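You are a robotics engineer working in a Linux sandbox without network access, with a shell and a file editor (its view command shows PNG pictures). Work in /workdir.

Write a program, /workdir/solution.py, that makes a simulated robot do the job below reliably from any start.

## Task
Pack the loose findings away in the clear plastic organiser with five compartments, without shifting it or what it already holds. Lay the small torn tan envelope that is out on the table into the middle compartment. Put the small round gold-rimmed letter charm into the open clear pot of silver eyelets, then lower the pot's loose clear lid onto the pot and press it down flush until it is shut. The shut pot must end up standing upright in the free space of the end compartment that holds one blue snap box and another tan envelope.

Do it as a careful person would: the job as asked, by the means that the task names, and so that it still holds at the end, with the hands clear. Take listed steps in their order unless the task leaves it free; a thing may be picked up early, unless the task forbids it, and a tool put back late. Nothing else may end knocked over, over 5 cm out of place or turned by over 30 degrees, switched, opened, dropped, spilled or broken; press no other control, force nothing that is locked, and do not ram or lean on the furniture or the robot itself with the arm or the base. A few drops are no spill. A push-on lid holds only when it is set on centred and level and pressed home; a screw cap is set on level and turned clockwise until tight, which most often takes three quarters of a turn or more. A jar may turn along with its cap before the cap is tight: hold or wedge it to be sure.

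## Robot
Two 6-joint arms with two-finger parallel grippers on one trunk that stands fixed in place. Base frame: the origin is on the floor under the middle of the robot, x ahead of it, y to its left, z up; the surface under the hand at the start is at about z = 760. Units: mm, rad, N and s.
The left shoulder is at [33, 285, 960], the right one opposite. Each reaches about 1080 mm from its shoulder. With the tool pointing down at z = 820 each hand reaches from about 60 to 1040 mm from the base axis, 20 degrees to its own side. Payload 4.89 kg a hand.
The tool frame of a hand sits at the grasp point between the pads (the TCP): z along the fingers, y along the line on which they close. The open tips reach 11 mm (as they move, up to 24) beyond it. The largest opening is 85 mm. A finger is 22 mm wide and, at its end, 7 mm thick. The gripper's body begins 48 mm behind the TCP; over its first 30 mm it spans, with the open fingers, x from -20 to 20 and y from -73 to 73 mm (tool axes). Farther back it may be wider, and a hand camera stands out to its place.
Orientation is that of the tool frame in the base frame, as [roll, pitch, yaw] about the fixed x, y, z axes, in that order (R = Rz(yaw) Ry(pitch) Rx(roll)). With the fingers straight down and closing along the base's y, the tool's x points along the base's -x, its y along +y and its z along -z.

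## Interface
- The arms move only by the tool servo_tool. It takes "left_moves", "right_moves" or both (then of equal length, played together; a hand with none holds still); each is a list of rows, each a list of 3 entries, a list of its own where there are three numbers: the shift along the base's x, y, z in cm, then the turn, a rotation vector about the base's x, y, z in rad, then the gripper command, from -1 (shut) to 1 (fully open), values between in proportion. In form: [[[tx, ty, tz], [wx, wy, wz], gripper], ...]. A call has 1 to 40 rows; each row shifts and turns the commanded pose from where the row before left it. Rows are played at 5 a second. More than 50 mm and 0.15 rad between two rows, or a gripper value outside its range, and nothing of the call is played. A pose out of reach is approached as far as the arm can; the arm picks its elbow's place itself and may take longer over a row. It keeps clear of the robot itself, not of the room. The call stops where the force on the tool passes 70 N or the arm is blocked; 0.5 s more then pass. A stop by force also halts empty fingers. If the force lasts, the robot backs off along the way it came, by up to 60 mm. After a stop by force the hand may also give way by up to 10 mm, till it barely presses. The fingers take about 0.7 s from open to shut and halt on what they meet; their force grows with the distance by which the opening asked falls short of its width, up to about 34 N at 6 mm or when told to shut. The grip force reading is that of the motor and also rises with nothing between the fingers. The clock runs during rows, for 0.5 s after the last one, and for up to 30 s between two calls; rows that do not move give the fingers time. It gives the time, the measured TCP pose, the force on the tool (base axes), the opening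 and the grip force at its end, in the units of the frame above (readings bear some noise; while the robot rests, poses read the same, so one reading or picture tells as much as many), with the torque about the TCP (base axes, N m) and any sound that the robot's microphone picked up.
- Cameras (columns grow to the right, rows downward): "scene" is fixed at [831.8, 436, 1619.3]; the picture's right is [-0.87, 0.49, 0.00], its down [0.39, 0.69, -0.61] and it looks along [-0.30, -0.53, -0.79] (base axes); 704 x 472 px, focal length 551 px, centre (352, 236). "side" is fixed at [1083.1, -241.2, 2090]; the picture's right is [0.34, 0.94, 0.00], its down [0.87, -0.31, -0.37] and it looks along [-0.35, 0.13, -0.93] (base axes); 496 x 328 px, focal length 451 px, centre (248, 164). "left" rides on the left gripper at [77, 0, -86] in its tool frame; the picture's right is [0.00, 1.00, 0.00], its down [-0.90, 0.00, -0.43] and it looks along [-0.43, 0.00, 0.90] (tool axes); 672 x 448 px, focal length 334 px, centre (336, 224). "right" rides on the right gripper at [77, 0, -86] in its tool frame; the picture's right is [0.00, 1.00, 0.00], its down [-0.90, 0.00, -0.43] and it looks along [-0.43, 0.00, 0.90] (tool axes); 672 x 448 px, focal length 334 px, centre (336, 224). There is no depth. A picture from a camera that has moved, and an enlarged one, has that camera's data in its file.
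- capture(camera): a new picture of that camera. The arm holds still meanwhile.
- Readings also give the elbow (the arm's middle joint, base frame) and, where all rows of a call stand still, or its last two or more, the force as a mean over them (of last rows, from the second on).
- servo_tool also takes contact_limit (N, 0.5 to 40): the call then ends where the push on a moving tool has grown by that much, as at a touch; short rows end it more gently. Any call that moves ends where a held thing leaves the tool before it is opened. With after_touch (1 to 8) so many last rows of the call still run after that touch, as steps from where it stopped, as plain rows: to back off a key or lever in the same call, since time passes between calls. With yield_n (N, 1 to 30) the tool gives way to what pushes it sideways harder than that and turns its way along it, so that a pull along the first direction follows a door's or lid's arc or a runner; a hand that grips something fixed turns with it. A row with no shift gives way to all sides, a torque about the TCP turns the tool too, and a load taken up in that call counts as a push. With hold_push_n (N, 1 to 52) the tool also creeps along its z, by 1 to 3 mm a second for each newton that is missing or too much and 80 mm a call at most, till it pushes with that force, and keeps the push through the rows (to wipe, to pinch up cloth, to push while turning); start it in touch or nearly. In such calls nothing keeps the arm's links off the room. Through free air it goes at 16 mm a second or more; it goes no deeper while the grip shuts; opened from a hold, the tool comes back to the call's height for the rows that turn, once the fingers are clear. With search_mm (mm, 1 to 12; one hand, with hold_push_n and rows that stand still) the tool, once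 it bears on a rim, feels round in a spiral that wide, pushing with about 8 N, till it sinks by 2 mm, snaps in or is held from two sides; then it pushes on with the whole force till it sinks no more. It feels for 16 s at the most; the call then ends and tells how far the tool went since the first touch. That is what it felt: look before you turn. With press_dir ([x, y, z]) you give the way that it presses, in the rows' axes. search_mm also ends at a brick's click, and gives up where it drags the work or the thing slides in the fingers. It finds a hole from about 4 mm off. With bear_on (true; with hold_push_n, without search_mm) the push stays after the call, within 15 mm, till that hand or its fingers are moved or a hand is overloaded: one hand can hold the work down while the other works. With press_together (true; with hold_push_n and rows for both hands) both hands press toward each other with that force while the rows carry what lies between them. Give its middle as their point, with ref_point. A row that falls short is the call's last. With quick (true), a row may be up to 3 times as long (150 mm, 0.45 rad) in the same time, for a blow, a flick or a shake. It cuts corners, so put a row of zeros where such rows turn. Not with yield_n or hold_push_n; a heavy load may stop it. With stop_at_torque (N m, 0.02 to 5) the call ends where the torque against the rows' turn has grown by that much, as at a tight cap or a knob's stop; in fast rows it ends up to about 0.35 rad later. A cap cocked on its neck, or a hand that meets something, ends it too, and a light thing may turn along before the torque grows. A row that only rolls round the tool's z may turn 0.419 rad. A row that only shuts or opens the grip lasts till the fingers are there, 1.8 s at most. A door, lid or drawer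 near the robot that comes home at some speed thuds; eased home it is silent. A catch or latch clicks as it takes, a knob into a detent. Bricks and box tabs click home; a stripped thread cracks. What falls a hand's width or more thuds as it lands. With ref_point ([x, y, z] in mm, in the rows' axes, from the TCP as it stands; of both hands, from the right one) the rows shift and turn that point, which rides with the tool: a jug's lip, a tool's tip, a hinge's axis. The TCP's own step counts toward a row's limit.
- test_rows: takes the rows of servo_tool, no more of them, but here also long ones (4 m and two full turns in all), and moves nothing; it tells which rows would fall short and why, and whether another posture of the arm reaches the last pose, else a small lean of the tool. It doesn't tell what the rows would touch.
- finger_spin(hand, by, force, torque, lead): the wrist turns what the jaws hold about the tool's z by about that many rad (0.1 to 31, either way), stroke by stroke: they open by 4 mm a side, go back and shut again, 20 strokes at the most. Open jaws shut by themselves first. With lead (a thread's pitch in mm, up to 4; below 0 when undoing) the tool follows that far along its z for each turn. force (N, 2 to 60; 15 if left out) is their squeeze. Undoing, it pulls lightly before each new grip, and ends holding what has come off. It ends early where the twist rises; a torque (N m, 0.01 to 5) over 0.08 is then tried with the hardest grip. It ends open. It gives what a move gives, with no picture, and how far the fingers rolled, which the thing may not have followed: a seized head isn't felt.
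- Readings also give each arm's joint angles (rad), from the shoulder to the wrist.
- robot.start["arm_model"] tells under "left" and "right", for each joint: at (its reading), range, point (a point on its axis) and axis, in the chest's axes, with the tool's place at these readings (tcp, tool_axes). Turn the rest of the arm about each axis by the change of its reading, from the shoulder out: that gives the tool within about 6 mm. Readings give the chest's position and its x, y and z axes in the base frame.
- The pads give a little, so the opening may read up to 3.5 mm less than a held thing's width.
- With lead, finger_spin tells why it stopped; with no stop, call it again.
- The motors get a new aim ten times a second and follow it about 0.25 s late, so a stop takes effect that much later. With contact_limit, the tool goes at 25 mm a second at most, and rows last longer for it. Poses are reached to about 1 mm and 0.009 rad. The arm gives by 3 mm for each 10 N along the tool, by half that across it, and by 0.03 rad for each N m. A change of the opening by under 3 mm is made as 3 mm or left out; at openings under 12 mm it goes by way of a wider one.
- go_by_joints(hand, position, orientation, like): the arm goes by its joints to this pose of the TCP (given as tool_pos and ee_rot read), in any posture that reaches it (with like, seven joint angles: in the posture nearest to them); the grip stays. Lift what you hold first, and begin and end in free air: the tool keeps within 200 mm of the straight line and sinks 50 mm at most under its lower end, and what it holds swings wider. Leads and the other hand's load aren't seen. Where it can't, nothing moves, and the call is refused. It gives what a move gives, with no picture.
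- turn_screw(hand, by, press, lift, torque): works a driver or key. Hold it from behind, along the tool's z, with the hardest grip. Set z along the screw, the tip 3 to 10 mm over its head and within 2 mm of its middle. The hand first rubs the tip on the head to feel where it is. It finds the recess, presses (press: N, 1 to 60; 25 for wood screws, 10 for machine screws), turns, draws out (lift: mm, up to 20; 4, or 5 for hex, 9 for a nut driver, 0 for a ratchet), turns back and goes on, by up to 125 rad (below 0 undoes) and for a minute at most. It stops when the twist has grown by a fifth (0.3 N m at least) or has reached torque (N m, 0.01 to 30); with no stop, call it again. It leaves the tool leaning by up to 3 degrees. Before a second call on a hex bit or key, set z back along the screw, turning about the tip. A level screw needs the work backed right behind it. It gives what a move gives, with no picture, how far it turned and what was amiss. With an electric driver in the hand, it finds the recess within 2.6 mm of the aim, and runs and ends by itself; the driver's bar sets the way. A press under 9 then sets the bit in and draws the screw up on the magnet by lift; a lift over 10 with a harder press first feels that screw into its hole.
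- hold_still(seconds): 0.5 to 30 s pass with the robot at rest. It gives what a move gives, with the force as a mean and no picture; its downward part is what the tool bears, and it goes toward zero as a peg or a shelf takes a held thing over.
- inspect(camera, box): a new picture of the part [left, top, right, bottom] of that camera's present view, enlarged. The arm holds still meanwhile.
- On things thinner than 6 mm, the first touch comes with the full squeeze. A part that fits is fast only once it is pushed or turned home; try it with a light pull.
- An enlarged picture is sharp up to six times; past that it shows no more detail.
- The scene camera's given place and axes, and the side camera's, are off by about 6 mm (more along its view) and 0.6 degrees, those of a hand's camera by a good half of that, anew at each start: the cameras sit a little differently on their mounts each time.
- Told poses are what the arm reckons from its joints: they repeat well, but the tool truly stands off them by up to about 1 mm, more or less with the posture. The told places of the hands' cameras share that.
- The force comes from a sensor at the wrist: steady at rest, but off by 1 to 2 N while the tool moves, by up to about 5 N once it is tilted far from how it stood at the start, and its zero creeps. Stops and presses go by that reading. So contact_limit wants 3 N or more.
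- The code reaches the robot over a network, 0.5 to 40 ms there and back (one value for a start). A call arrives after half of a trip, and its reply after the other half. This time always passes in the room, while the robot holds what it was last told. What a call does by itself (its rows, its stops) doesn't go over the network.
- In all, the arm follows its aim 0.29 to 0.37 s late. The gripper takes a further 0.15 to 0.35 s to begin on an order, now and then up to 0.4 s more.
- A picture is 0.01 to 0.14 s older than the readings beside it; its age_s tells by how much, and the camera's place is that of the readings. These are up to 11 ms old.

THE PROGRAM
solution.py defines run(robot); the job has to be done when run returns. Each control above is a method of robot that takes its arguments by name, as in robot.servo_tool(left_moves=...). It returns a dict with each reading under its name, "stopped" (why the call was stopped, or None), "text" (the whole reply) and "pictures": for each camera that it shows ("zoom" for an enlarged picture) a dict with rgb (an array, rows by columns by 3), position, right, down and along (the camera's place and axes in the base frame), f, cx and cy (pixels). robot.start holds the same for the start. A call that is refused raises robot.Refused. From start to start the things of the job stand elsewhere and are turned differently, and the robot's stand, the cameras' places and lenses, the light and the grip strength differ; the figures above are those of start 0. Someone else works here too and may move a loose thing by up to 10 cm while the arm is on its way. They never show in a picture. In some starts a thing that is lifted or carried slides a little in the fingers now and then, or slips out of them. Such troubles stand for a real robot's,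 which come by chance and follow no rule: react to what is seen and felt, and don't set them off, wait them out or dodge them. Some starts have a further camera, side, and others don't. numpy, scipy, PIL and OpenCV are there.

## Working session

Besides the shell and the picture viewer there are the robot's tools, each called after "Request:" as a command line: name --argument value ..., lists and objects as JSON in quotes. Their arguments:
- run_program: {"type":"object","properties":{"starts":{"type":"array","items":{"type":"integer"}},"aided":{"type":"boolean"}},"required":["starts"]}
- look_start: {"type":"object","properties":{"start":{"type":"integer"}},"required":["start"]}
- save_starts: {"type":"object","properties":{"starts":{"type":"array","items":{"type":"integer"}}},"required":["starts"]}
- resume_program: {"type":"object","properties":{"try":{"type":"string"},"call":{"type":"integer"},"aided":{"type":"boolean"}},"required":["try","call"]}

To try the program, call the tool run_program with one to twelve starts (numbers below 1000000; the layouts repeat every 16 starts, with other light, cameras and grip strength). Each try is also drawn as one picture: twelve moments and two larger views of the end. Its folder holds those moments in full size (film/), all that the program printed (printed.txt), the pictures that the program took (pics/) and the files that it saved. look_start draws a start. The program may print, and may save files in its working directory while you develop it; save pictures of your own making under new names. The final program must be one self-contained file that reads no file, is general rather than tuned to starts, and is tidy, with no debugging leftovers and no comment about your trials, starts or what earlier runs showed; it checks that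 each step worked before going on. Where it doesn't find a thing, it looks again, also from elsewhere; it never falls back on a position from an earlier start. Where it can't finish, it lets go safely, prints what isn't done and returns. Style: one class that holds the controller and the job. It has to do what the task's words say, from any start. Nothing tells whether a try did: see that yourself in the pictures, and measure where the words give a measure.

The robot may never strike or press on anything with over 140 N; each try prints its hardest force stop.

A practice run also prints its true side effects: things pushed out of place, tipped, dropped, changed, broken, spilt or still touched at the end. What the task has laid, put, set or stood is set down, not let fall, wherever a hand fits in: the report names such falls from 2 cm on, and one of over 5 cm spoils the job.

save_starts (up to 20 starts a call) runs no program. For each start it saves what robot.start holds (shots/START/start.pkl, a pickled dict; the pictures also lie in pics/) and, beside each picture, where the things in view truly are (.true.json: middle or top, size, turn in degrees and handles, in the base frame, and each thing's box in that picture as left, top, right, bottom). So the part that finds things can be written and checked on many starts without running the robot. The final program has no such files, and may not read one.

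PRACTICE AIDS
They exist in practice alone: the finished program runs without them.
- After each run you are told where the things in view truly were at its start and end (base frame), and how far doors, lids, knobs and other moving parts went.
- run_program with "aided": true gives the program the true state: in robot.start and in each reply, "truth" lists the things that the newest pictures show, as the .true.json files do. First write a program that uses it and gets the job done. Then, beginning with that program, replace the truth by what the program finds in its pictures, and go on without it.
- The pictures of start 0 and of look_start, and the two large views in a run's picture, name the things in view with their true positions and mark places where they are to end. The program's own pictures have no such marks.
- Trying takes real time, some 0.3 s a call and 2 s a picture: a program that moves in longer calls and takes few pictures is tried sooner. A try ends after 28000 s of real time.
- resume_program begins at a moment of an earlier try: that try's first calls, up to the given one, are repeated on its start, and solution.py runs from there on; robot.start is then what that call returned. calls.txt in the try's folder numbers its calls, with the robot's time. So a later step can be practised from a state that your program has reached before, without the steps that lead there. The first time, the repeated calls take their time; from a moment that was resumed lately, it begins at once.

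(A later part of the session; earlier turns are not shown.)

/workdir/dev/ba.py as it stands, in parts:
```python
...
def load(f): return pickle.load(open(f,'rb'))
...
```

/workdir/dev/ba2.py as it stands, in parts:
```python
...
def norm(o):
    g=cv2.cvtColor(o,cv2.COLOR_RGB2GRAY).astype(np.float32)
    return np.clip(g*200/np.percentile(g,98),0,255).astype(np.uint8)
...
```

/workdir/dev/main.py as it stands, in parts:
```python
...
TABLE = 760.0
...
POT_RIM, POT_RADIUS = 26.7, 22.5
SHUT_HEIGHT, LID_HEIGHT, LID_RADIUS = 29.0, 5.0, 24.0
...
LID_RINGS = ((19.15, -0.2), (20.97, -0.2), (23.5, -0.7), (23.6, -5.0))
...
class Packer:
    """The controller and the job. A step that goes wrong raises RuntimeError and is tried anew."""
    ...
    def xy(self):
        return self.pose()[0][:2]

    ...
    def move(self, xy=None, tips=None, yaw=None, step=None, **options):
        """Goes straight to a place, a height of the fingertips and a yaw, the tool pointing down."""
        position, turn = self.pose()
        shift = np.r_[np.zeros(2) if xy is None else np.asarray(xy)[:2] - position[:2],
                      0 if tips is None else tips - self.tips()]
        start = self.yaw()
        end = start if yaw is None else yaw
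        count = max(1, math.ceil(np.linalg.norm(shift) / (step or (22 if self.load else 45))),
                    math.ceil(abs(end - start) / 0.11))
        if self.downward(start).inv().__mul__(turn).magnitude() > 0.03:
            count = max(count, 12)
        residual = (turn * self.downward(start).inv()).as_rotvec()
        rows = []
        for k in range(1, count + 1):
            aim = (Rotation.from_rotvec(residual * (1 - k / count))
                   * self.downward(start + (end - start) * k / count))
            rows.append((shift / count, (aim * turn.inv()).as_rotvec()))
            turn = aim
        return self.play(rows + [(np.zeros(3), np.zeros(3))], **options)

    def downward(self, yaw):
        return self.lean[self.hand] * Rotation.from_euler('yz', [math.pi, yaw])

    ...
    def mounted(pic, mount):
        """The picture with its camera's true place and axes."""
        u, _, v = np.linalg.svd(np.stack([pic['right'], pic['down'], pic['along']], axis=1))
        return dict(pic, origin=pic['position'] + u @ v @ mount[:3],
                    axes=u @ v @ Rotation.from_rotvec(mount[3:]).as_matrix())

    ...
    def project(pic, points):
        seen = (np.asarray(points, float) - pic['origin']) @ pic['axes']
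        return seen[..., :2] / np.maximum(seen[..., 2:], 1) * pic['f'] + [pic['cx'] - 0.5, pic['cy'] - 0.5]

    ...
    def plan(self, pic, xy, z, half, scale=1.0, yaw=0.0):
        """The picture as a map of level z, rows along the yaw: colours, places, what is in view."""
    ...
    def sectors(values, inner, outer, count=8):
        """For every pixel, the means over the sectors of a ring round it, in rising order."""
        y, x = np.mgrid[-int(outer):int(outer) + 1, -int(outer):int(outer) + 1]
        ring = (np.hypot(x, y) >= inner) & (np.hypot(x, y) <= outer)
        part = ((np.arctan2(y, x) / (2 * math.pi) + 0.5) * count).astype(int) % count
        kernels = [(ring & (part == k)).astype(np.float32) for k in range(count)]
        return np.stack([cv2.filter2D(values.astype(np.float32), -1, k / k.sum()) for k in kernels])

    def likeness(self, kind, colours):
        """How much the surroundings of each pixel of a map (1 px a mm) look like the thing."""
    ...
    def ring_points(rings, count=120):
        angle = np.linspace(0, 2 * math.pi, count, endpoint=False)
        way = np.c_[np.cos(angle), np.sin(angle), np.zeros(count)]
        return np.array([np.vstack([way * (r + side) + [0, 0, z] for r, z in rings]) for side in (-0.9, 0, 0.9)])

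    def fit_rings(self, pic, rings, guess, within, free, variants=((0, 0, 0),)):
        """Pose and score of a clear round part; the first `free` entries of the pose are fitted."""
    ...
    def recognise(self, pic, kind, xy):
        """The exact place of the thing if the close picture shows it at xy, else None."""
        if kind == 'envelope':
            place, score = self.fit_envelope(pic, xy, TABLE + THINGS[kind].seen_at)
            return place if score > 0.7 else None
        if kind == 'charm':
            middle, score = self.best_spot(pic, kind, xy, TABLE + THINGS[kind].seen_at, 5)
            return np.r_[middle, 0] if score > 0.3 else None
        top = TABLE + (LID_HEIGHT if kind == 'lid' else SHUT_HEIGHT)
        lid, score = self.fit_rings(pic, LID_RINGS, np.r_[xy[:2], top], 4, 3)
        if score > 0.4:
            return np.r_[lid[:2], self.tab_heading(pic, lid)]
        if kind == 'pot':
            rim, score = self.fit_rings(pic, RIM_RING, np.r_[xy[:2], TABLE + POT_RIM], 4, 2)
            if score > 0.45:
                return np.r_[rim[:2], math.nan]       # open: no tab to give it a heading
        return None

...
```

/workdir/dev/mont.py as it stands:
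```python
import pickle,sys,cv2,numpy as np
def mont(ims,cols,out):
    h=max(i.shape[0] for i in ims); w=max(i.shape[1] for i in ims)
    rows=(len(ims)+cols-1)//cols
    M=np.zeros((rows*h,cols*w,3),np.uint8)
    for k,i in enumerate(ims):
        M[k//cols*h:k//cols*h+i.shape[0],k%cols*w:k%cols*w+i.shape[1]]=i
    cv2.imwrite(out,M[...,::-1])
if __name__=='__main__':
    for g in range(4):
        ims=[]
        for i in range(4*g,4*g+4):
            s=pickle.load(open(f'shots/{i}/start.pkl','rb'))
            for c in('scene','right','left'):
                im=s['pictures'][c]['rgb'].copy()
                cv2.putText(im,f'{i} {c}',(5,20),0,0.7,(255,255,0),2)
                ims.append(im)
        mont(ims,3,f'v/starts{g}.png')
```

```bash
cd /workdir && cat dev/main.py | sed -n 420,870p
```

```text
    # ------------------------------------------------------------------ the organiser

    def spot_organiser(self, pic, xy, half, headings):
        """Score and frame of the best match for the colours of the snap boxes and their neighbours."""
        colours, grid, in_view = self.plan(pic, xy, BOX_TOP, half)
        red, green, blue = np.moveaxis(colours, -1, 0)
        classes = dict(navy=np.clip((-self.warmth(colours) - 0.06) / 0.12, 0, 1) * (red < 0.7),
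                       red=np.clip((red / green - 1.1) / 0.2, 0, 1) * (green < 1.25 * blue),
                       tan=self.tan(colours) * (green > 1.2 * blue))
        classes['bare'] = np.clip(1 - sum(classes.values()), 0, 1)
        classes = {name: cv2.blur(np.float32(part * in_view), (3, 3))[::2, ::2] for name, part in classes.items()}
        offsets, found = np.stack(np.mgrid[-110:111:2, -110:111:2], -1), []
        for heading in headings:
            u, v = np.moveaxis(offsets @ self.spin(heading), -1, 0)
            total = 0
            for name, u0, u1, v0, v1 in PRINT:
                patch = np.float32((u >= u0) & (u <= u1) & (v >= v0) & (v <= v1))
                share = cv2.filter2D(classes[name], -1, patch / patch.sum(), borderType=cv2.BORDER_CONSTANT)
                total = total + np.log(np.maximum(share, 0) + 0.01) / len(PRINT)
            top = np.unravel_index(np.argmax(total), total.shape)
            found.append((math.exp(total[top]), *grid[::2, ::2][top], heading))
        score, *frame = max(found)
        return score, np.array(frame)

    def fit_box(self, pic, frame):
        """The organiser's frame from the snap box's front edge and white line, or None."""
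        scale = 8
        for within, turns in ((9, np.arange(-6, 7, 1.5)), (2, np.arange(-1.5, 1.6, 0.3))):
            found = []
            for heading in frame[2] + np.radians(turns):
                middle = frame[:2] + self.spin(heading) @ [20, -10]
                grey = self.plan(pic, middle, BOX_TOP, (34, 26), scale, heading)[0].mean(-1)
                grey /= np.percentile(grey, 95)
                across = np.median(grey[18 * scale:62 * scale], axis=0)
                ridge = -ndimage.gaussian_filter1d(across, 0.4 * scale, order=2) * scale ** 2
                v, line = self.peak(ridge[(36 - within) * scale:(36 + within) * scale])
                v = v / scale - within
                along = np.percentile(grey[:, int((10 + v) * scale):int((34 + v) * scale)], 25, axis=1)
                fall = -ndimage.gaussian_filter1d(along, 0.3 * scale, order=1) * scale
                u, edge = self.peak(fall[(14 - within) * scale:(14 + within) * scale])
                found.append((line * edge, *(frame[:2] + self.spin(heading) @ [u / scale - within, v]), heading))
            index, _ = self.peak(np.array(found)[:, 0])
            strength, *frame = (np.interp(index, np.arange(len(found)), column) for column in zip(*found))
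            frame = np.array(frame)
        return frame if strength > 0.4 else None

    def calibrate(self):
        """Measures how the camera sits on the hand at work, and the organiser's frame with it."""
        side, heading, views = SIDE[self.hand], self.frame[2], []
        self.jaws(85)
        for x, y, height, yaw in ((-10, 0, 200, 0), (5, 0, 90, 0), (-20, 0, 110, 1.3), (-20, 0, 190, 1.3),
                                  (-20, 0, 190, -1.3), (-20, 0, 110, -1.3), (-10, 45 * side, 130, 0),
                                  (-25, -8, 90, 0)):
            self.travel(self.from_organiser([x, y]), TABLE + height, float(np.clip(heading + yaw, -MAX_YAW, MAX_YAW)))
            middle = self.from_organiser([20, -10])
            pic = self.picture(middle, BOX_TOP, 48 if views else 110)
            if not views:
                self.frame = self.spot_organiser(pic, middle, 110, heading + np.radians(np.arange(-15, 16, 3)))[1]
            frame = self.fit_box(pic, self.frame)
            if frame is not None:
                self.frame = frame if not views else self.frame
                line = [frame[:2], frame[:2] + self.spin(frame[2]) @ [50, 0]]
                views.append((pic, self.project(pic, np.c_[line, [BOX_TOP] * 2])))
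        if len(views) < 6:
            raise RuntimeError('the snap box in the end compartment is not to be made out')

        def misses(values):
            out = []
            for pic, pixels in views:
                near, far = self.on_level(self.mounted(pic, values[:6]), pixels, BOX_TOP)
                out += [*(near - values[6:8]), 0.5 * ((far - near) @ self.spin(values[8]))[1]]
            return np.r_[np.array(out) / 0.15, values[:3] / 5, values[3:6] / 0.008]

        units = [1, 1, 1, 0.003, 0.003, 0.003, 1, 1, 0.003]
        fit = least_squares(misses, np.r_[np.zeros(6), self.frame], loss='soft_l1', f_scale=2, x_scale=units)
        if np.median(abs(fit.fun)) > 2.5:
            raise RuntimeError('the views of the snap box disagree')
        self.mount[self.hand] = fit.x[:6]
        self.frame = self.frames[self.hand] = fit.x[6:]

    def measure_gap(self):
        """The middle of the free space between the front wall and the snap box."""
        heading = self.frame[2]
        pic = self.look_down(self.from_organiser([0, END_BAY]), BOX_TOP, 62, heading, 28, WALL_TOP + 18)
        frame = self.fit_box(pic, self.frame)
        if frame is None:
            raise RuntimeError('the snap box in the end compartment is not to be made out')
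        self.frame = self.frames[self.hand] = frame
        spot = self.from_organiser([FRONT_WALL, END_BAY])
        pic = self.look_down(spot, WALL_TOP, 30, heading, 28, WALL_TOP + 18)
        along = np.median(self.plan(pic, spot, WALL_TOP, (5, 14), 10, heading)[0].mean(-1), axis=1)
        index, _ = self.peak(ndimage.gaussian_filter1d(along, 2, order=1)[35:])
        wall = FRONT_WALL + index / 10 - 1.5
        if -wall < LID_RADIUS + POT_RADIUS:
            raise RuntimeError('the free space in the end compartment is too short for the pot')
        return self.from_organiser([(wall + LID_RADIUS - POT_RADIUS) / 2, END_BAY])

    # ------------------------------------------------------------------ searching

    def scan(self, spot, height):
        """Looks over the table from a camera place; gives the pictures with the areas they map."""
        camera = self.lens[self.hand]['origin']
        self.travel(np.add(spot, [camera[0], 0]), TABLE + height + camera[2] - self.tip_reach(self.width()), 0)
        half = np.array([0.35, 0.45]) * height
        middles = [self.xy() + [0.23 * height - camera[0], 0.38 * height * side] for side in (-1, 1)]
        return [(self.picture(middle, TABLE, half * [1, 0.85]), middle, half) for middle in middles]

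    def candidates(self, views, kind):
        """Places outside the organiser that look like the thing, the likeliest first."""
        found = []
        for pic, middle, half in views:
            colours, grid, in_view = self.plan(pic, middle, TABLE + THINGS[kind].seen_at, half)
            score = self.likeness(kind, colours)
            good = (score == ndimage.maximum_filter(score, 25)) & (score > THINGS[kind].likeness)
            good &= ndimage.minimum_filter(in_view, 25, mode='constant') & (self.room(grid) > 8)
            found += [(value, *xy) for value, xy in zip(score[good], grid[good])]
        spots = []
        for _, *xy in sorted(found, reverse=True):
            near = min(np.linalg.norm(xy - shoulder) for shoulder in self.shoulder.values()) < REACH + 40
            if near and all(np.linalg.norm(xy - spot) > 25 for spot in spots):
                spots.append(np.array(xy))
        return spots[:3]

    def survey(self, offset=(0, 0)):
        """Looks over the whole table with both hands, for the organiser and the loose things."""
        views = []
        for hand in ('right', 'left'):
            self.use(hand)
            for x in (390, 660):
                views += self.scan(np.array([x + offset[0], (170 + offset[1]) * SIDE[hand]]), 480)
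        if not self.frames:
            score, frame = max((self.spot_organiser(*view, np.radians(np.arange(-180, 180, 10))) for view in views),
                               key=lambda match: match[0])
            if score < 0.15:
                raise RuntimeError('the organiser is nowhere to be seen')
            self.frame = frame
        self.hints = {kind: self.candidates(views, kind) for kind in THINGS}

    def examine(self, kind, xy):
        """Looks closely at xy; gives the thing's exact place and the picture, or None."""
        z = TABLE + THINGS[kind].seen_at
        for _ in range(3):
            yaw = 0.0
            if self.load:         # keep the load beside the organiser, not over it
                yaws = sorted(np.arange(-MAX_YAW, MAX_YAW + 0.01, 0.25), key=abs)
                yaw = max(yaws, key=lambda yaw: min(self.room(self.lookout(xy, yaw)), 46))
            pic = self.look_down(xy, z, 56, yaw)
            middle, score = self.best_spot(pic, kind, xy, z, 32)
            if score < THINGS[kind].likeness or self.room(middle) < 5:
                return None
            if np.linalg.norm(middle - xy[:2]) < 10:
                place = self.recognise(pic, kind, middle)
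                return None if place is None else (place, pic)
            xy = middle
        return None

    def guesses(self, kind):
        """Where to look for a thing: its last place, round that, and then all over the table."""
        if kind in self.places:
            last = self.places[kind][:2]
            yield last
            for back in (130, 0):
                yield from self.candidates(self.scan(last - [back, 0], 260), kind)
        else:
            yield from self.hints[kind]
        if not self.load:
            for offset in ((0, 0), (-50, 110)):
                self.survey(offset)
                yield from self.hints[kind]

    def locate(self, kind, usual, *then):
        """Finds a thing, with a hand that also reaches the spots where it is to go."""
        for guess in self.guesses(kind):
            if not self.load:
                self.choose_hand(usual, guess, *then)
            found = self.examine(kind, guess)
            if found:
                self.places[kind] = found[0]
                return found
        self.places.pop(kind, None)
        raise RuntimeError(f'the {kind} is nowhere to be seen')

    # ------------------------------------------------------------------ handling

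    def best_yaw(self, pic, kind, place, options):
        """Of options (yaw, cost) the yaw at which the open fingers are freest round the thing."""
        colours, grid, in_view = self.plan(pic, place, TABLE + 5, 50)
        grey = np.log(colours.mean(-1))
        busy = (abs(grey - cv2.GaussianBlur(grey, (0, 0), 2)) > 0.07) | (np.ptp(colours, axis=-1) > 0.2)
        busy &= in_view
        inner = THINGS[kind].opening / 2
        linkage = 36 if THINGS[kind].hang == 0 else 17      # how far it stands out at the walls' height
        hand = np.array([(u, v) for u in (-18, 0, 18) for v in np.linspace(-1, 1, 15) * (inner + linkage)])

        def cost(option):
            yaw, extra = option
            u, v = abs(np.moveaxis((grid - place[:2]) @ self.spin(yaw), -1, 0))
            under = busy[(u < 14) & (v > inner + 1) & (v < inner + 15)].mean()
            walls = np.maximum(6 - self.room(place[:2] + hand @ self.spin(yaw).T), 0).sum()
            return extra + 0.05 * abs(yaw) + 3 * under + walls

        options = [(self.wrap(yaw), extra) for yaw, extra in options]
        return min((option for option in options if abs(option[0]) <= MAX_YAW), key=cost)[0]

    def pick(self, kind, xy, yaw):
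        """Pinches a thing, flat ones with the fingertips at the table, and lifts it."""
        thing = THINGS[kind]
        sink = self.tip_reach(thing.width) - self.tip_reach(thing.opening)
        self.lean[self.hand] = Rotation.identity()
        self.jaws(thing.opening)
        self.travel(xy, CLEAR, yaw)
        self.move(xy, WALL_TOP + 6)
        if np.linalg.norm(self.xy() - xy[:2]) > 2.5:
            raise RuntimeError(f'the {kind} is out of reach')
        if self.move(xy, TABLE + (thing.hang + sink if thing.hang else 4), step=4, contact_limit=4):
            raise RuntimeError(f'the fingers met something on the way down to the {kind}')
        if not thing.hang:
            if not self.shift([0, 0, -10], 10, contact_limit=3):
                raise RuntimeError(f'no table was felt beside the {kind}')
            self.shift([0, 0, sink - 0.3])
        self.source = (np.array(xy[:2]), self.tips() - sink, yaw)
        self.jaws(thing.squeeze)
        if abs(self.width() - thing.width) > 2.5 or self.state[self.hand + '_finger_force'] < 4:
            self.jaws(thing.opening)
            raise RuntimeError(f'the fingers missed the {kind}')
        self.load = kind
        self.move(tips=CARRY + thing.hang, step=10)

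    def release(self, extra=7):
        """Opens the fingers a little and rises straight up."""
        opening, self.load = self.width() + extra, None
        self.jaws(opening)
        self.move(tips=max(self.tips(), CLEAR), step=20)
        self.lean[self.hand] = Rotation.identity()

    def let_go(self):
        """Puts a load back where it came from, and brings the hand up."""
        if self.load:
            xy, tips, yaw = self.source
            self.lean[self.hand] = Rotation.identity()
            self.places[self.load] = np.r_[xy, 0]
            self.travel(xy, CARRY + THINGS[self.load].hang, yaw)
            self.move(xy, tips + 1, step=3, contact_limit=3)
            self.release()
        elif self.hand:
            self.move(tips=max(self.tips(), CLEAR))

    def held_lid(self):
        """Pose of the lid in the fingers, with or without the pot, and the picture of it."""
        guess = np.r_[self.xy(), self.tips() + LID_HEIGHT + 0.5]
        pic = self.picture(guess, guess[2], 34)
        lid, score = self.fit_rings(pic, LID_RINGS, guess, 4, 5)
        if score < 0.55:
            ahead = self.spin(self.yaw())[:, 0]
            variants = [(z, *ahead * slope) for z in (0, -2.5) for slope in np.arange(-0.3, 0.31, 0.075)]
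            lid, score = self.fit_rings(pic, LID_RINGS, guess, 9, 5, variants)
        if score < 0.4:
            raise RuntimeError('the lid is not to be made out in the fingers')
        return lid, pic

    def level_lid(self):
        """Leans the hand until the lid in it is level; gives the lid's pose."""
        for _ in range(3):
            lid, _ = self.held_lid()
            if np.hypot(*lid[3:]) < 0.03:
                return lid
            self.lean[self.hand] = Rotation.from_rotvec([-lid[4], lid[3], 0]) * self.lean[self.hand]
            if self.lean[self.hand].magnitude() > 0.2:
                break
            self.move()
        raise RuntimeError('the lid sits askew in the fingers')

    # ------------------------------------------------------------------ the job

    def envelope_in_bay(self):
        """Whether the envelope lies in the middle compartment."""
        spot = self.from_organiser(MIDDLE_BAY)
        yaw = self.wrap(self.frame[2] - SIDE[self.hand] * math.pi / 2, math.pi + 0.2)
        pic = self.look_down(spot, FLOOR + 8, 75, yaw, 15, CLEAR + 40)
        middle, _ = self.best_spot(pic, 'envelope', spot, FLOOR + 8, 40)
        place, score = self.fit_envelope(pic, middle, FLOOR + 8)
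        return score > 0.55 and abs(self.to_organiser(place)[1] - MIDDLE_BAY[1]) < 10

    def stow_envelope(self):
        if 'envelope' in self.places and self.room(self.places['envelope']) < 30 and self.envelope_in_bay():
            return
        place, pic = self.locate('envelope', 'left', self.from_organiser(MIDDLE_BAY))
        lengthwise = [(place[2] + turn, 0) for turn in (math.pi / 2, -math.pi / 2)]
        self.pick('envelope', place, self.best_yaw(pic, 'envelope', place, lengthwise))
        yaws = [self.wrap(self.frame[2] + turn) for turn in (math.pi / 2, -math.pi / 2)]
        yaw = min(yaws, key=lambda yaw: abs(yaw - self.yaw()))
        spot = self.from_organiser(MIDDLE_BAY)
        self.travel(self.from_organiser([FOOTPRINT[0, 0] - 50, MIDDLE_BAY[1]]), CARRY, yaw)
        self.travel(spot, WALL_TOP + 8, yaw)
        for _ in range(4):
            z = self.tips() + THINGS['envelope'].seen_at
            held, score = self.fit_envelope(self.picture(self.xy(), z, 44), self.xy(), z)
            if score < 0.55:
                raise RuntimeError('the envelope is not to be made out in the fingers')
            askew = self.wrap(held[2] - self.frame[2], math.pi)
            miss = self.to_organiser(held)[1] - MIDDLE_BAY[1]
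            if abs(miss) < 1 and abs(askew) < 0.04:
                break
            self.move(self.xy() - self.spin(self.frame[2]) @ [0, miss], yaw=self.yaw() - askew)
        if abs(self.to_organiser(self.xy())[1] - MIDDLE_BAY[1]) > 9 or abs(self.yaw() - yaw) > 0.2:
            raise RuntimeError('the envelope sits askew in the fingers')
        self.move(tips=FLOOR + 7, step=3, contact_limit=3)
        if self.tips() > FLOOR + 16:
            raise RuntimeError('the envelope caught on the way into its compartment')
        self.places['envelope'] = np.r_[spot, 0]
        self.release(6)
        if not self.envelope_in_bay():
            raise RuntimeError('the envelope is not seen in the middle compartment')

    def charm_in_pot(self):
        pot, pic = self.locate('pot', 'right')
        return self.best_spot(pic, 'charm', pot, TABLE + 14, 15)[1] > 0.2

    def drop_in_charm(self):
        if self.charm_in_pot():
            return
        place, pic = self.locate('charm', 'right', self.places['pot'])
        anyway = [(yaw, 0) for yaw in np.arange(-1.6, 1.61, 0.2)]
        self.pick('charm', place, self.best_yaw(pic, 'charm', place, anyway))
        felt = self.source[1]
        pot, _ = self.locate('pot', self.hand)
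        self.travel(pot, CARRY, self.yaw())
        self.move(pot, felt + POT_RIM + 0.8, step=3, contact_limit=3)
        seen, score = self.best_spot(self.picture(pot, TABLE + 11, 45), 'pot', pot, TABLE + 11, 8)
        if score < THINGS['pot'].likeness:
            raise RuntimeError('the pot is no longer under the charm')
        self.places['charm'] = pot
        self.release(4)
        if not self.charm_in_pot():
            raise RuntimeError('the charm is not seen in the pot')

    def seat_lid(self):
        """Lowers the held lid onto the pot, its tab pointing where the pot will later be gripped."""
        pot, pic = self.locate('pot', self.hand)
        options = [(yaw, abs(yaw - self.frame[2]) * 0.1) for yaw in np.arange(-1.6, 1.61, 0.2)]
        self.travel(pot, CARRY, self.best_yaw(pic, 'pot', pot, options))
        lid = self.level_lid()
        aim = self.xy() + pot[:2] - lid[:2]
        under = self.tips() - (lid[2] - LID_HEIGHT)
        self.move(aim, TABLE + POT_RIM + under + 3, step=5)
        self.settle(aim, np.array([0.35, 0.35]))
        touched = self.shift([0, 0, -9], 9, contact_limit=5)
        if not touched or self.tips() - under > TABLE + POT_RIM - 1.2:
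            raise RuntimeError('the lid does not go onto the pot')
        self.snapped = False
        self.shift([0, 0, -3], 3)
        self.places['lid'] = pot
        self.release()

    def press_lid(self, pot, force):
        self.jaws(0)
        self.travel(pot, CLEAR, 0)
        self.move(pot, TABLE + SHUT_HEIGHT + 8)
        if not self.shift([0, 0, -12], 8, contact_limit=4):
            raise RuntimeError('the pot is no longer under the fingers')
        self.shift([0, 0, -0.3 * force], 6)
        self.move(tips=CLEAR)
        self.jaws(THINGS['pot'].opening)

    def shut_pot(self):
        pot, _ = self.locate('pot', 'right')
        if math.isnan(pot[2]):
            place, pic = self.locate('lid', 'right', pot)
            across_tab = [(place[2] + back + turn, abs(turn) + 0.2 * back)
                          for back in (0, math.pi) for turn in (0, -0.2, 0.2, -0.4, 0.4)]
            self.pick('lid', place, self.best_yaw(pic, 'lid', place, across_tab))
            self.seat_lid()
            pot, _ = self.locate('pot', 'right')
            if math.isnan(pot[2]):
                raise RuntimeError('the lid is not seen on the pot')
        for force in (18, 30):
            self.press_lid(pot, force)
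            if self.snapped:
                return

    def pot_in_bay(self, spot):
        """Whether the shut pot stands upright on the floor of the end compartment."""
        top = FLOOR + SHUT_HEIGHT
        pic = self.look_down(spot, top, 40, self.frame[2], 10)
        lid, score = self.fit_rings(pic, LID_RINGS, np.r_[spot, top], 5, 5)
        return score > 0.4 and lid[2] < top + 3 and np.hypot(*lid[3:]) < 0.1

    def stow_pot(self):
        self.choose_hand('right', self.from_organiser([0, END_BAY]))
        spot = self.measure_gap()
        pot, pic = self.locate('pot', self.hand, spot)
        if math.isnan(pot[2]):
            raise RuntimeError('the pot is open')
        across_tab = [(pot[2] + turn, abs(turn)) for turn in (0, -0.2, 0.2, -0.4, 0.4)]
        grip = self.best_yaw(pic, 'pot', pot, across_tab)
        self.pick('pot', pot, grip)
        yaw = self.frame[2] + self.wrap(grip - pot[2])
        lid, pic = self.held_lid()
        if self.line_score(pic, self.line_picture(pic, lid, 0.2), self.ring_points(COLLAR_RING), lid) < 0.2:
            raise RuntimeError('the lid came off the pot')
        self.travel(self.from_organiser([FOOTPRINT[0, 0] - 50, END_BAY]), CARRY + THINGS['pot'].hang, yaw)
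        lid = self.level_lid()
        self.travel(self.xy() + spot - lid[:2], WALL_TOP + 8 + THINGS['pot'].hang, yaw)
        for tips in (self.tips(), WALL_TOP + 2):
            if self.move(tips=tips, step=3, contact_limit=3):
                self.shift([0, 0, 1.5])
            lid = self.level_lid()
            self.settle(self.xy() + spot - lid[:2], np.array([0.2, 1.0]), self.frame[2])
        if self.tips() > WALL_TOP + 6:
            raise RuntimeError('the pot caught on the way into its compartment')
        self.places['pot'] = np.r_[spot, 0]
        self.release(6)
        if not self.pot_in_bay(spot):
            raise RuntimeError('the pot is not seen standing in the end compartment')

    def attempt(self, step, what):
        """Carries a step out, anew after any trouble; tells whether it is done."""
        for _ in range(TRIES):
            try:
                self.let_go()
                step()
                return True
            except (RuntimeError, self.robot.Refused) as trouble:
                print(f'{what}: {trouble}')
        return False

    def run(self):
        steps = {'find the organiser': (self.survey, None),
                 'lay the envelope into the middle compartment': (self.stow_envelope, 'find the organiser'),
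                 'put the charm into the pot': (self.drop_in_charm, 'find the organiser'),
                 'shut the pot': (self.shut_pot, 'put the charm into the pot'),
                 'stand the pot in the end compartment': (self.stow_pot, 'shut the pot')}
        done = {None}
        for what, (step, needs) in steps.items():
            if needs in done and self.attempt(step, what):
                done.add(what)
        self.attempt(self.park, 'clear the hands')
        left = [what for what in steps if what not in done]
        print('Not done: ' + '; '.join(left) if left else 'All is packed.')


def run(robot):
    Packer(robot).run()
```

```bash
cd /workdir && ls runs/015_start0 runs/015_start0/pics | head -60; cat dev/dbg.py; cat dev/mk.sh; cat dev/show.py; grep -i -A3 "pot" runs/015_start0/*.txt | grep -v best_spot | grep -iv fit_rings | head -20
```

```text
runs/015_start0:
calls.txt
film
film.png
log.txt
pics
printed.txt
solution.py

runs/015_start0/pics:
000_left.json
000_left.png
000_right.json
000_right.png
000_scene.json
000_scene.png
000_side.json
000_side.png
003_zoom.json
003_zoom.png
004_zoom.json
004_zoom.png
007_zoom.json
007_zoom.png
008_zoom.json
008_zoom.png
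012_zoom.json
012_zoom.png
013_zoom.json
013_zoom.png
015_zoom.json
015_zoom.png
016_zoom.json
016_zoom.png
021_zoom.json
021_zoom.png
024_zoom.json
024_zoom.png
026_zoom.json
026_zoom.png
029_zoom.json
029_zoom.png
032_zoom.json
032_zoom.png
034_zoom.json
034_zoom.png
037_zoom.json
037_zoom.png
039_zoom.json
039_zoom.png
042_zoom.json
042_zoom.png
058_zoom.json
058_zoom.png
064_zoom.json
064_zoom.png
071_zoom.json
071_zoom.png
073_zoom.json
073_zoom.png

# ---- development logging
import functools, time as _time
_log=open('log.txt','w')
def _fmt(v):
    if isinstance(v,dict): return '.'
    if isinstance(v,(tuple,list)): return '('+' '.join(_fmt(x) for x in v[:6])+')'
    if isinstance(v,np.ndarray): return '['+' '.join(f'{x:.3f}' if abs(x)<0.1 else f'{x:.2f}' for x in v.ravel()[:9])+']'
    if isinstance(v,(float,np.floating)): return f'{v:.2f}'
    return str(v)
def L(*a): _log.write(' '.join(_fmt(x) for x in a)+'\n'); _log.flush()
def _wrap(name,args=True):
    f=getattr(Packer,name)
    @functools.wraps(f)
    def g(self,*a,**k):
        try: r=f(self,*a,**k)
        except Exception as e:
            L(f"{self.state['clock']:.0f}s",name,'RAISED',repr(e)[:120]); raise
        x=[]
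        if name=='calibrate': x=[self.hand,self.mount[self.hand],self.frame]
        if name=='survey': x=[self.frame,*[(k,v) for k,v in self.hints.items()]]
        if name in('jaws','settle','shift'): x=[self.xy(),self.tips(),'w',self.width(),self.state[self.hand+'_finger_force'],'F',self.state[self.hand+'_force'][2],'snap' if 'snap' in self.state['text'] else '']
        if name=='measure_gap': x=[self.frame,self.to_organiser(r)]
        if name=='held_lid': x=['rel',r[0][:3]-np.r_[self.xy(),self.tips()]]
        if name=='shift' and abs(a[0][2])<1e-9: return r
        L(f"{self.state['clock']:.0f}s",name,*([v for v in a if isinstance(v,(str,int,float,np.ndarray))] if args else []),'->',r,*x); return r
    setattr(Packer,name,g)
for _n in 'calibrate survey jaws settle shift measure_gap held_lid best_spot fit_envelope fit_rings locate best_yaw pick release envelope_in_bay pot_in_bay charm_in_pot'.split(): _wrap(_n)
_wrap('spot_organiser',False)
_play=Packer.play
def _p(self,rows,**o):
    try: return _play(self,rows,**o)
    finally:
        t=[l for l in self.state['text'].split('\n') if 'heard' in l or 'reach' in l or 'left the' in l or 'slid' in l]
        if t: L(f"{self.state['clock']:.0f}s",'TEXT',self.xy(),self.tips(),' | '.join(t)[:200])
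Packer.play=_p
#!/bin/bash
cd /workdir; cat dev/main.py $(for f in "$@"; do echo dev/$f; done) > solution.py; python3 -c "import ast;ast.parse(open('solution.py').read())"
import sys,pickle,cv2,numpy as np
sys.path.insert(0,'dev')
from mont import mont
# usage: show.py out cols scale files...
out,cols,sc=sys.argv[1],int(sys.argv[2]),float(sys.argv[3])
ims=[]
for f in sys.argv[4:]:
    im=pickle.load(open(f,'rb'))['rgb'] if f.endswith('.pkl') else cv2.imread(f)[...,::-1]
    im=cv2.resize(np.ascontiguousarray(im),None,fx=sc,fy=sc,interpolation=cv2.INTER_AREA if sc<1 else cv2.INTER_CUBIC)
    cv2.putText(im,'/'.join(f.split('/')[-3:])[-34:].replace('pics/',''),(3,12),0,0.4,(255,255,0),1)
    ims.append(im)
mont(ims,cols,out)
runs/015_start0/log.txt:14s spot_organiser -> (0.10 [456.30 -204.10 2.79])
runs/015_start0/log.txt:14s spot_organiser -> (0.08 [482.30 -141.30 2.09])
runs/015_start0/log.txt:14s spot_organiser -> (0.10 [836.20 -366.10 1.05])
runs/015_start0/log.txt:14s spot_organiser -> (0.42 [818.20 -53.30 0.000])
runs/015_start0/log.txt:14s spot_organiser -> (0.13 [461.60 7.40 2.62])
runs/015_start0/log.txt:14s spot_organiser -> (0.07 [483.60 492.20 2.44])
runs/015_start0/log.txt:14s spot_organiser -> (0.42 [821.20 -54.40 0.000])
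runs/015_start0/log.txt:14s spot_organiser -> (0.09 [769.20 522.40 -1.05])
runs/015_start0/log.txt:14s survey -> None [821.20 -54.40 0.000] (envelope ([643.20 201.40] [788.20 520.40])) (charm ([665.20 -409.10] [624.20 190.40] [469.60 468.20])) (lid ([648.30 -33.30])) (pot ([655.20 -106.30] [850.20 -474.10]))
runs/015_start0/log.txt-35s jaws 85 -> None [737.40 170.00] 1141.51 w 85.30 0.10 F 0.50 
runs/015_start0/log.txt:38s spot_organiser -> (0.52 [819.20 -52.40 0.000])
runs/015_start0/log.txt-61s calibrate -> None left [2.21 -0.94 5.34 0.002 -0.006 0.000] [818.99 -52.09 -0.006]
runs/015_start0/log.txt-65s fit_envelope [642.92 201.62] 765.00 -> ([641.42 206.12 1.57] 0.92)
runs/015_start0/log.txt-65s locate envelope left [835.70 45.60] -> ([641.42 206.12 1.57] .)
runs/015_start0/log.txt-65s best_yaw envelope [641.42 206.12 1.57] -> 0.00
--
runs/015_start0/log.txt-97s fit_envelope [826.15 46.01] 770.00 -> ([831.15 47.51 -0.070] 0.92)
runs/015_start0/log.txt-97s envelope_in_bay -> True
runs/015_start0/log.txt-104s jaws 85 -> None [420.00 -450.20] 1089.31 w 85.30 0.10 F -0.60 
runs/015_start0/log.txt:107s spot_organiser -> (0.52 [814.93 -50.21 -0.006])
```

```bash
cd /workdir && ls runs/015_start0/pics/*.png | sed -n 20,40p | xargs -n1 basename | tr '\n' ' '; python3 - <<'E'
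import json
t=json.load(open('shots/0/pics/000_scene.true.json'))
print(type(t))
for x in (t if isinstance(t,list) else t.get('things',t)):
    s=json.dumps(x)
    if 'pot' in s or 'charm' in s: print(s[:260])
E
```

```text
039_zoom.png 042_zoom.png 058_zoom.png 064_zoom.png 071_zoom.png 073_zoom.png 076_zoom.png 078_zoom.png 081_zoom.png 083_zoom.png 085_zoom.png 088_zoom.png 090_zoom.png 092_zoom.png 095_zoom.png 096_zoom.png 098_zoom.png 099_zoom.png 102_zoom.png 104_zoom.png 106_zoom.png <class 'dict'>
{"name": "letter charm", "centre": [665.0, -416.0, 761.0], "size": [19.0, 19.0, 3.0], "yaw": 137.0, "tilt": 0, "foot_top_z": [760.0, 763.0], "box": [215, 174, 225, 182]}
{"name": "eyelet pot", "centre": [651.0, -109.0, 773.0], "size": [45.0, 45.0, 27.0], "yaw": 40.0, "tilt": 0, "foot_top_z": [760.0, 787.0], "box": [276, 263, 301, 292]}
{"name": "eyelet pot lid", "centre": [653.0, -30.0, 762.0], "size": [48.0, 54.0, 5.0], "yaw": -90.0, "tilt": 0, "foot_top_z": [760.0, 765.0], "box": [292, 301, 323, 326]}
```

```bash
cd /workdir && python3 dev/show.py /tmp/a.png 2 1 runs/015_start0/pics/{092,095}_zoom.png; grep -n "inspect" runs/015_start0/calls.txt | sed -n 26,32p | cut -c1-150
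```

```text
69:69 128.9 s inspect
71:71 131.0 s inspect
73:73 133.4 s inspect
75:75 136.7 s inspect
77:77 140.8 s inspect
78:78 140.8 s inspect
80:80 142.9 s inspect
```

View /tmp/a.png

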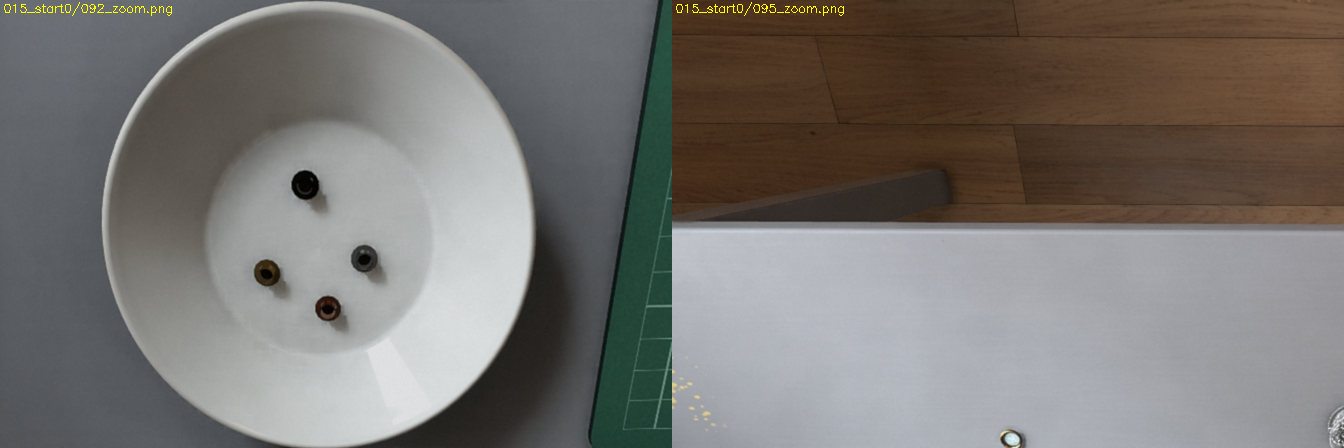

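```bash
cd /workdir && cat > dev/off.py <<'E'
import sys,json,cv2,numpy as np,importlib.util,pickle,math
spec=importlib.util.spec_from_file_location('m','/workdir/dev/main.py'); M=importlib.util.module_from_spec(spec); spec.loader.exec_module(M)
P=M.Packer.__new__(M.Packer)
def pic(f,mount=np.zeros(6)):
    if f.endswith('.pkl'): p=pickle.load(open(f,'rb'))
    else:
        p=json.load(open(f[:-4]+'.json')); p['rgb']=cv2.imread(f)[...,::-1].copy()
    for k in('position','right','down','along'): p[k]=np.array(p[k],float)
    return P.mounted(p,np.array(mount,float))
def draw(p,pts,im=None,col=(255,0,0),sc=1):
    if im is None: im=cv2.resize(p['rgb'],None,fx=sc,fy=sc,interpolation=cv2.INTER_CUBIC)
    for q in (P.project(p,np.asarray(pts).reshape(-1,3))+0.5)*sc-0.5: cv2.circle(im,(int(q[0]*16),int(q[1]*16)),12,col,-1,cv2.LINE_AA,4)
    return im
def save(im,f='/tmp/a.png'): cv2.imwrite(f,np.ascontiguousarray(im[...,::-1]))
E
cat runs/015_start0/pics/090_zoom.json | tr -d ' \n' | cut -c1-500; python3 - <<'E'
import sys; sys.path.insert(0,'/workdir/dev')
from off import *
p=pic('/workdir/runs/015_start0/pics/090_zoom.png',[-2.75,4.35,-9.65,0.002,0.006,-0.004])
im=draw(p,P.ring_points(M.RIM_RING,24)[1]+[651,-109,786.7],sc=1.5)
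save(im)
print(P.fit_rings(p,M.RIM_RING,np.array([651,-109,786.7]),4,2))
c,g,_=P.plan(p,np.array([654,-105.]),771,60)
s=P.likeness('pot',c); print(np.round(s[45:76:3,45:76:3],1))
E
```

```text
{"position":[627.6,-105.6,940.5],"right":[0.0004,1.0,0.0002],"down":[0.9025,-0.0005,0.4309],"along":[0.4309,-0.0001,-0.9025],"f":644.8,"cx":337.9,"cy":432.6,"age_s":0.089}
(array([ 651.00836225, -109.33916585,  786.7       ,    0.        ,
          0.        ]), np.float64(0.951184868812561))
[[-0.3  0.   0.4  0.4  0.   0.1  0.3 -0.1 -0.4 -0.6 -0.4]
 [ 0.1  0.3  0.9  1.1  0.7  0.8  0.7  0.  -0.3 -0.2 -0.1]
 [ 0.7  0.9  1.   1.3  1.   1.2  0.9  0.5  0.3  0.1 -0. ]
 [ 1.1  1.3  1.2  1.1  1.   1.   0.9  1.1  0.9  0.4  0. ]
 [ 0.9  1.2  1.3  1.3  1.2  1.1  1.2  1.2  1.   0.3 -0. ]
 [ 0.7  0.9  1.1  1.3  1.2  1.3  1.4  1.3  1.2  0.5  0.1]
 [ 0.8  1.   0.9  0.8  1.   1.2  1.2  1.3  1.3  0.7  0.1]
 [ 0.4  0.5  0.3  0.9  0.7  1.1  1.1  1.1  0.8  0.3  0. ]
 [-0.1 -0.2  0.3  0.7  0.5  0.9  1.1  0.7  0.1  0.  -0. ]
 [-0.6 -0.3  0.1  0.2 -0.1  0.2  0.5  0.3  0.  -0.1 -0.1]
 [-0.5 -0.3 -0.  -0.1 -0.3 -0.1  0.1  0.  -0.  -0.1 -0.3]]
```

View /tmp/a.png

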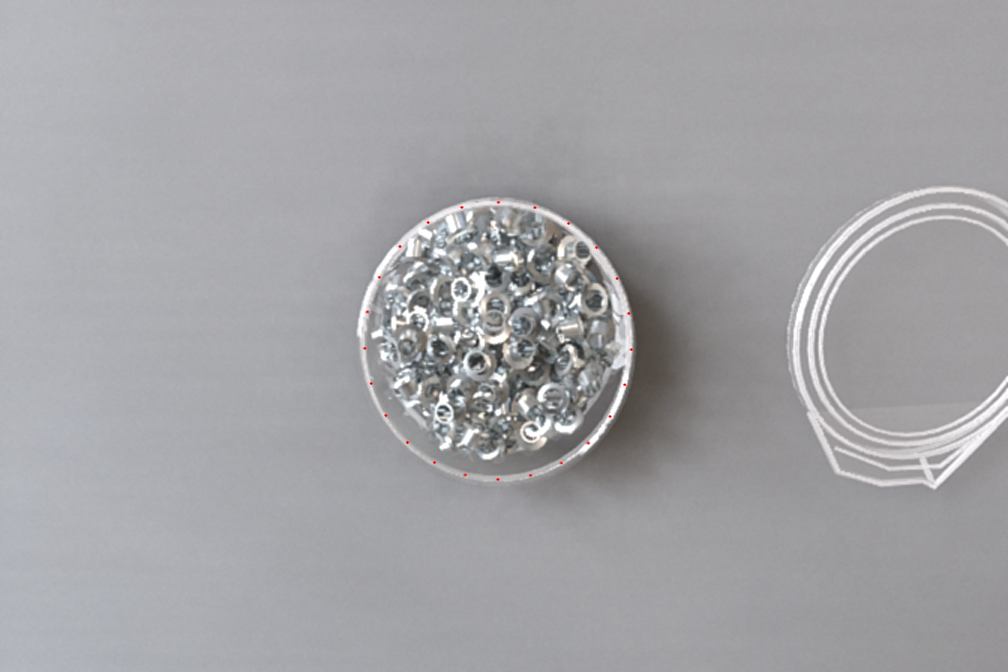

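```bash
cd /workdir && python3 - <<'E'
s=open('dev/main.py').read()
s=s.replace("""        top = TABLE + (LID_HEIGHT if kind == 'lid' else SHUT_HEIGHT)
        lid, score = self.fit_rings(pic, LID_RINGS, np.r_[xy[:2], top], 4, 3)""","""        top, within = (TABLE + LID_HEIGHT, 5) if kind == 'lid' else (TABLE + SHUT_HEIGHT, 13)
        lid, score = self.fit_rings(pic, LID_RINGS, np.r_[xy[:2], top], within, 3)""")
s=s.replace("np.r_[xy[:2], TABLE + POT_RIM], 4, 2)","np.r_[xy[:2], TABLE + POT_RIM], within, 2)")
s=s.replace("if self.downward(start).inv().__mul__(turn).magnitude() > 0.03:\n            count = max(count, 12)\n        residual = (turn * self.downward(start).inv()).as_rotvec()","residual = (turn * self.downward(start).inv()).as_rotvec()\n        count = max(count, math.ceil(np.linalg.norm(residual) / 0.03))")
s=s.replace("the means over the sectors of a ring round it, in rising order.","the means over the sectors of a ring round it.")
open('dev/main.py','w').write(s)
E
dev/mk.sh dbg.py
```

```text
(no output)
```

Request:
run_program --starts '[0]'

```text
start 0: the program ran to its end; ended at 409 s after 263 calls; force stops 0; side effects: none; picture: runs/016_start0/film.png
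truly, at the start (base frame, mm): torn envelope middle [640.0, 207.0, 765.0], turned -179.0 degrees; organiser third bay top [848.0, 49.0, 762.0], turned -90.0 degrees; letter charm middle [665.0, -416.0, 761.0], turned 137.0 degrees; eyelet pot middle [651.0, -109.0, 773.0], turned 40.0 degrees; organiser fifth bay top [848.0, -59.0, 762.0], turned -90.0 degrees; setting mat middle [830.0, -285.0, 761.0], turned -89.0 degrees; gem jar lid middle [779.0, 103.0, 782.0], turned -90.0 degrees; brass button middle [786.0, 175.0, 774.0], turned -70.0 degrees; navy button middle [787.0, 161.0, 774.0], turned -70.0 degrees; eyelet pot lid middle [653.0, -30.0, 762.0], turned -90.0 degrees; purple gem jar middle [792.0, 103.0, 782.0], turned -90.0 degrees
truly, at the end (base frame, mm): torn envelope middle [836.0, 49.0, 769.0], turned -92.0 degrees; organiser third bay top [848.0, 49.0, 762.0], turned -90.0 degrees; letter charm middle [649.0, -110.0, 774.0], turned 136.0 degrees; eyelet pot middle [650.0, -107.0, 773.0], turned 40.0 degrees; organiser fifth bay top [848.0, -59.0, 762.0], turned -90.0 degrees
truly, parts that move: yellow setter grip slides from 0 (shut) to 40 (open) mm: -0 at the start, -0 to -0 on the way, -0 at the end; teal setter grip slides from 0 (shut) to 40 (open) mm: -0 at the start, -0 to -0 on the way, -0 at the end; bead scale tare button slides from 0 (shut) to 2 (open) mm: -0 at the start, -0 to -0 on the way, -0 at the end
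shut the pot: the lid does not go onto the pot
shut the pot: the lid does not go onto the pot
shut the pot: the lid does not go onto the pot
shut the pot: the lid does not go onto the pot
shut the pot: the lid does not go onto the pot
Not done: shut the pot; stand the pot in the end compartment
```

```bash
cd /workdir && awk '$1+0>=131' runs/016_start0/log.txt | head -75 | cut -c1-150
```

```text
149s calibrate -> None right [-1.44 4.31 -10.83 0.001 -0.000 0.001] [820.21 -51.05 -0.009]
151s best_spot pot [652.00 -113.40] 771.00 32 -> ([654.78 -99.20] 1.39)
152s best_spot pot [654.78 -99.20] 771.00 32 -> ([654.57 -101.01] 1.42)
152s fit_rings [654.57 -101.01 789.00] 13 3 -> ([651.06 -111.01 791.10 0.000 0.000] 0.13)
152s fit_rings [654.57 -101.01 786.70] 13 2 -> ([650.65 -108.94 786.70 0.000 0.000] 0.93)
152s locate pot right -> ([650.65 -108.94 nan] .)
152s best_spot charm [650.65 -108.94 nan] 774.00 15 -> ([654.81 -113.30] 0.02)
152s charm_in_pot -> False
155s best_spot charm [665.00 -409.20] 763.00 32 -> ([665.59 -414.66] 0.89)
155s best_spot charm [665.59 -414.66] 763.00 5 -> ([665.52 -414.63] 0.86)
155s locate charm right [650.65 -108.94 nan] -> ([665.52 -414.63 0.000] .)
155s best_yaw charm [665.52 -414.63 0.000] -> -0.00
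158s jaws 28 -> None [712.70 -409.10] 831.69 w 27.50 0.20 F -0.20 
167s shift 10 -> True [665.60 -414.50] 759.69 w 27.50 0.10 F 0.60 
168s shift -> False [665.60 -414.50] 759.69 w 27.50 0.00 F 0.10 
170s jaws 15 -> None [665.50 -414.40] 759.75 w 19.20 19.20 F 0.30 
171s pick charm [665.52 -414.63 0.000] -0.00 -> None
175s best_spot pot [650.65 -108.94] 771.00 32 -> ([653.03 -99.17] 1.37)
176s best_spot pot [653.03 -99.17] 771.00 32 -> ([651.39 -109.84] 1.36)
177s best_spot pot [651.39 -109.84] 771.00 32 -> ([652.23 -99.28] 1.32)
182s best_spot pot [646.80 -115.70] 771.00 32 -> ([655.34 -98.77] 1.42)
184s best_spot pot [655.34 -98.77] 771.00 32 -> ([655.25 -100.56] 1.39)
184s fit_rings [655.25 -100.56 789.00] 13 3 -> ([651.83 -111.23 789.06 0.000 0.000] 0.15)
184s fit_rings [655.25 -100.56 786.70] 13 2 -> ([650.79 -109.28 786.70 0.000 0.000] 0.91)
184s locate pot right -> ([650.79 -109.28 nan] .)
187s best_spot pot [650.79 -109.28 nan] 771.00 8 -> ([645.28 -112.27] 0.82)
189s jaws 23.20 -> None [650.20 -108.90] 786.60 w 22.70 0.40 F 0.30 
190s release 4 -> None
192s best_spot pot [650.79 -109.28] 771.00 32 -> ([654.39 -98.48] 1.50)
193s best_spot pot [654.39 -98.48] 771.00 32 -> ([654.35 -99.39] 1.50)
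193s fit_rings [654.35 -99.39 789.00] 13 3 -> ([651.71 -108.74 790.99 0.000 0.000] 0.15)
193s fit_rings [654.35 -99.39 786.70] 13 2 -> ([650.69 -106.92 786.70 0.000 0.000] 0.94)
193s locate pot right -> ([650.69 -106.92 nan] .)
193s best_spot charm [650.69 -106.92 nan] 774.00 15 -> ([650.17 -108.71] 0.88)
193s charm_in_pot -> True
196s best_spot pot [650.69 -106.92] 771.00 32 -> ([651.91 -97.94] 1.48)
196s fit_rings [651.91 -97.94 789.00] 13 3 -> ([649.65 -107.43 787.92 0.000 0.000] 0.12)
196s fit_rings [651.91 -97.94 786.70] 13 2 -> ([650.84 -106.81 786.70 0.000 0.000] 0.94)
196s locate pot right -> ([650.84 -106.81 nan] .)
198s best_spot lid [646.80 -32.80] 763.00 32 -> ([651.55 -30.35] 1.30)
198s fit_rings [651.55 -30.35 765.00] 5 3 -> ([650.31 -30.03 766.73 0.000 0.000] 0.84)
198s locate lid right [650.84 -106.81 nan] -> ([650.31 -30.03 0.035] .)
198s best_yaw lid [650.31 -30.03 0.035] -> 0.03
200s jaws 58 -> None [694.10 -32.20] 849.44 w 58.10 0.00 F -0.40 
208s shift 10 -> True [650.70 -30.00] 760.14 w 58.10 0.20 F 0.20 
209s shift -> False [650.60 -30.00] 761.74 w 58.10 0.00 F -0.50 
211s jaws 46 -> None [650.60 -29.80] 760.27 w 48.10 18.70 F 0.30 
212s pick lid [650.31 -30.03 0.035] 0.03 -> None
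214s best_spot pot [650.84 -106.81] 771.00 32 -> ([652.34 -96.80] 1.37)
215s best_spot pot [652.34 -96.80] 771.00 32 -> ([654.31 -98.83] 1.40)
215s fit_rings [654.31 -98.83 789.00] 13 3 -> ([651.56 -108.78 788.98 0.000 0.000] 0.14)
215s fit_rings [654.31 -98.83 786.70] 13 2 -> ([650.42 -106.82 786.70 0.000 0.000] 0.91)
215s locate pot right -> ([650.42 -106.82 nan] .)
215s best_yaw pot [650.42 -106.82 nan] -> -0.00
217s fit_rings [649.90 -107.00 804.27] 4 5 -> ([649.72 -106.86 805.25 -0.006 0.002] 0.81)
217s held_lid -> ([649.72 -106.86 805.25 -0.006 0.002] .) rel [-0.18 0.14 6.47]
233s settle [650.60 -106.95] [0.35 0.35] -> None [650.80 -106.90] 787.67 w 48.10 19.60 F -0.30 
235s shift 9 -> True [651.00 -106.80] 786.97 w 48.10 18.70 F 0.90 
243s jaws 55.10 -> None [650.10 -30.00] 762.03 w 54.80 0.10 F -0.50 
245s release -> None
246s best_spot pot [650.42 -106.82] 771.00 32 -> ([655.11 -98.54] 1.50)
246s fit_rings [655.11 -98.54 789.00] 13 3 -> ([652.35 -105.54 791.90 0.000 0.000] 0.11)
246s fit_rings [655.11 -98.54 786.70] 13 2 -> ([650.86 -106.94 786.70 0.000 0.000] 0.94)
246s locate pot right -> ([650.86 -106.94 nan] .)
248s best_spot lid [650.31 -30.03] 763.00 32 -> ([650.89 -30.26] 1.23)
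248s fit_rings [650.89 -30.26 765.00] 5 3 -> ([649.72 -29.98 766.88 0.000 0.000] 0.85)
248s locate lid right [650.86 -106.94 nan] -> ([649.72 -29.98 0.035] .)
248s best_yaw lid [649.72 -29.98 0.035] -> 0.03
250s jaws 58 -> None [697.80 -30.00] 845.64 w 58.10 0.00 F -0.20 
258s shift 10 -> True [649.50 -30.20] 759.74 w 58.10 0.30 F -0.10 
259s shift -> False [649.40 -30.20] 761.64 w 58.10 0.00 F -0.60 
260s jaws 46 -> None [649.40 -30.40] 759.97 w 48.10 18.50 F 1.90 
262s pick lid [649.72 -29.98 0.035] 0.03 -> None
264s best_spot pot [650.86 -106.94] 771.00 32 -> ([654.20 -96.91] 1.42)
265s best_spot pot [654.20 -96.91] 771.00 32 -> ([654.65 -98.87] 1.43)
```

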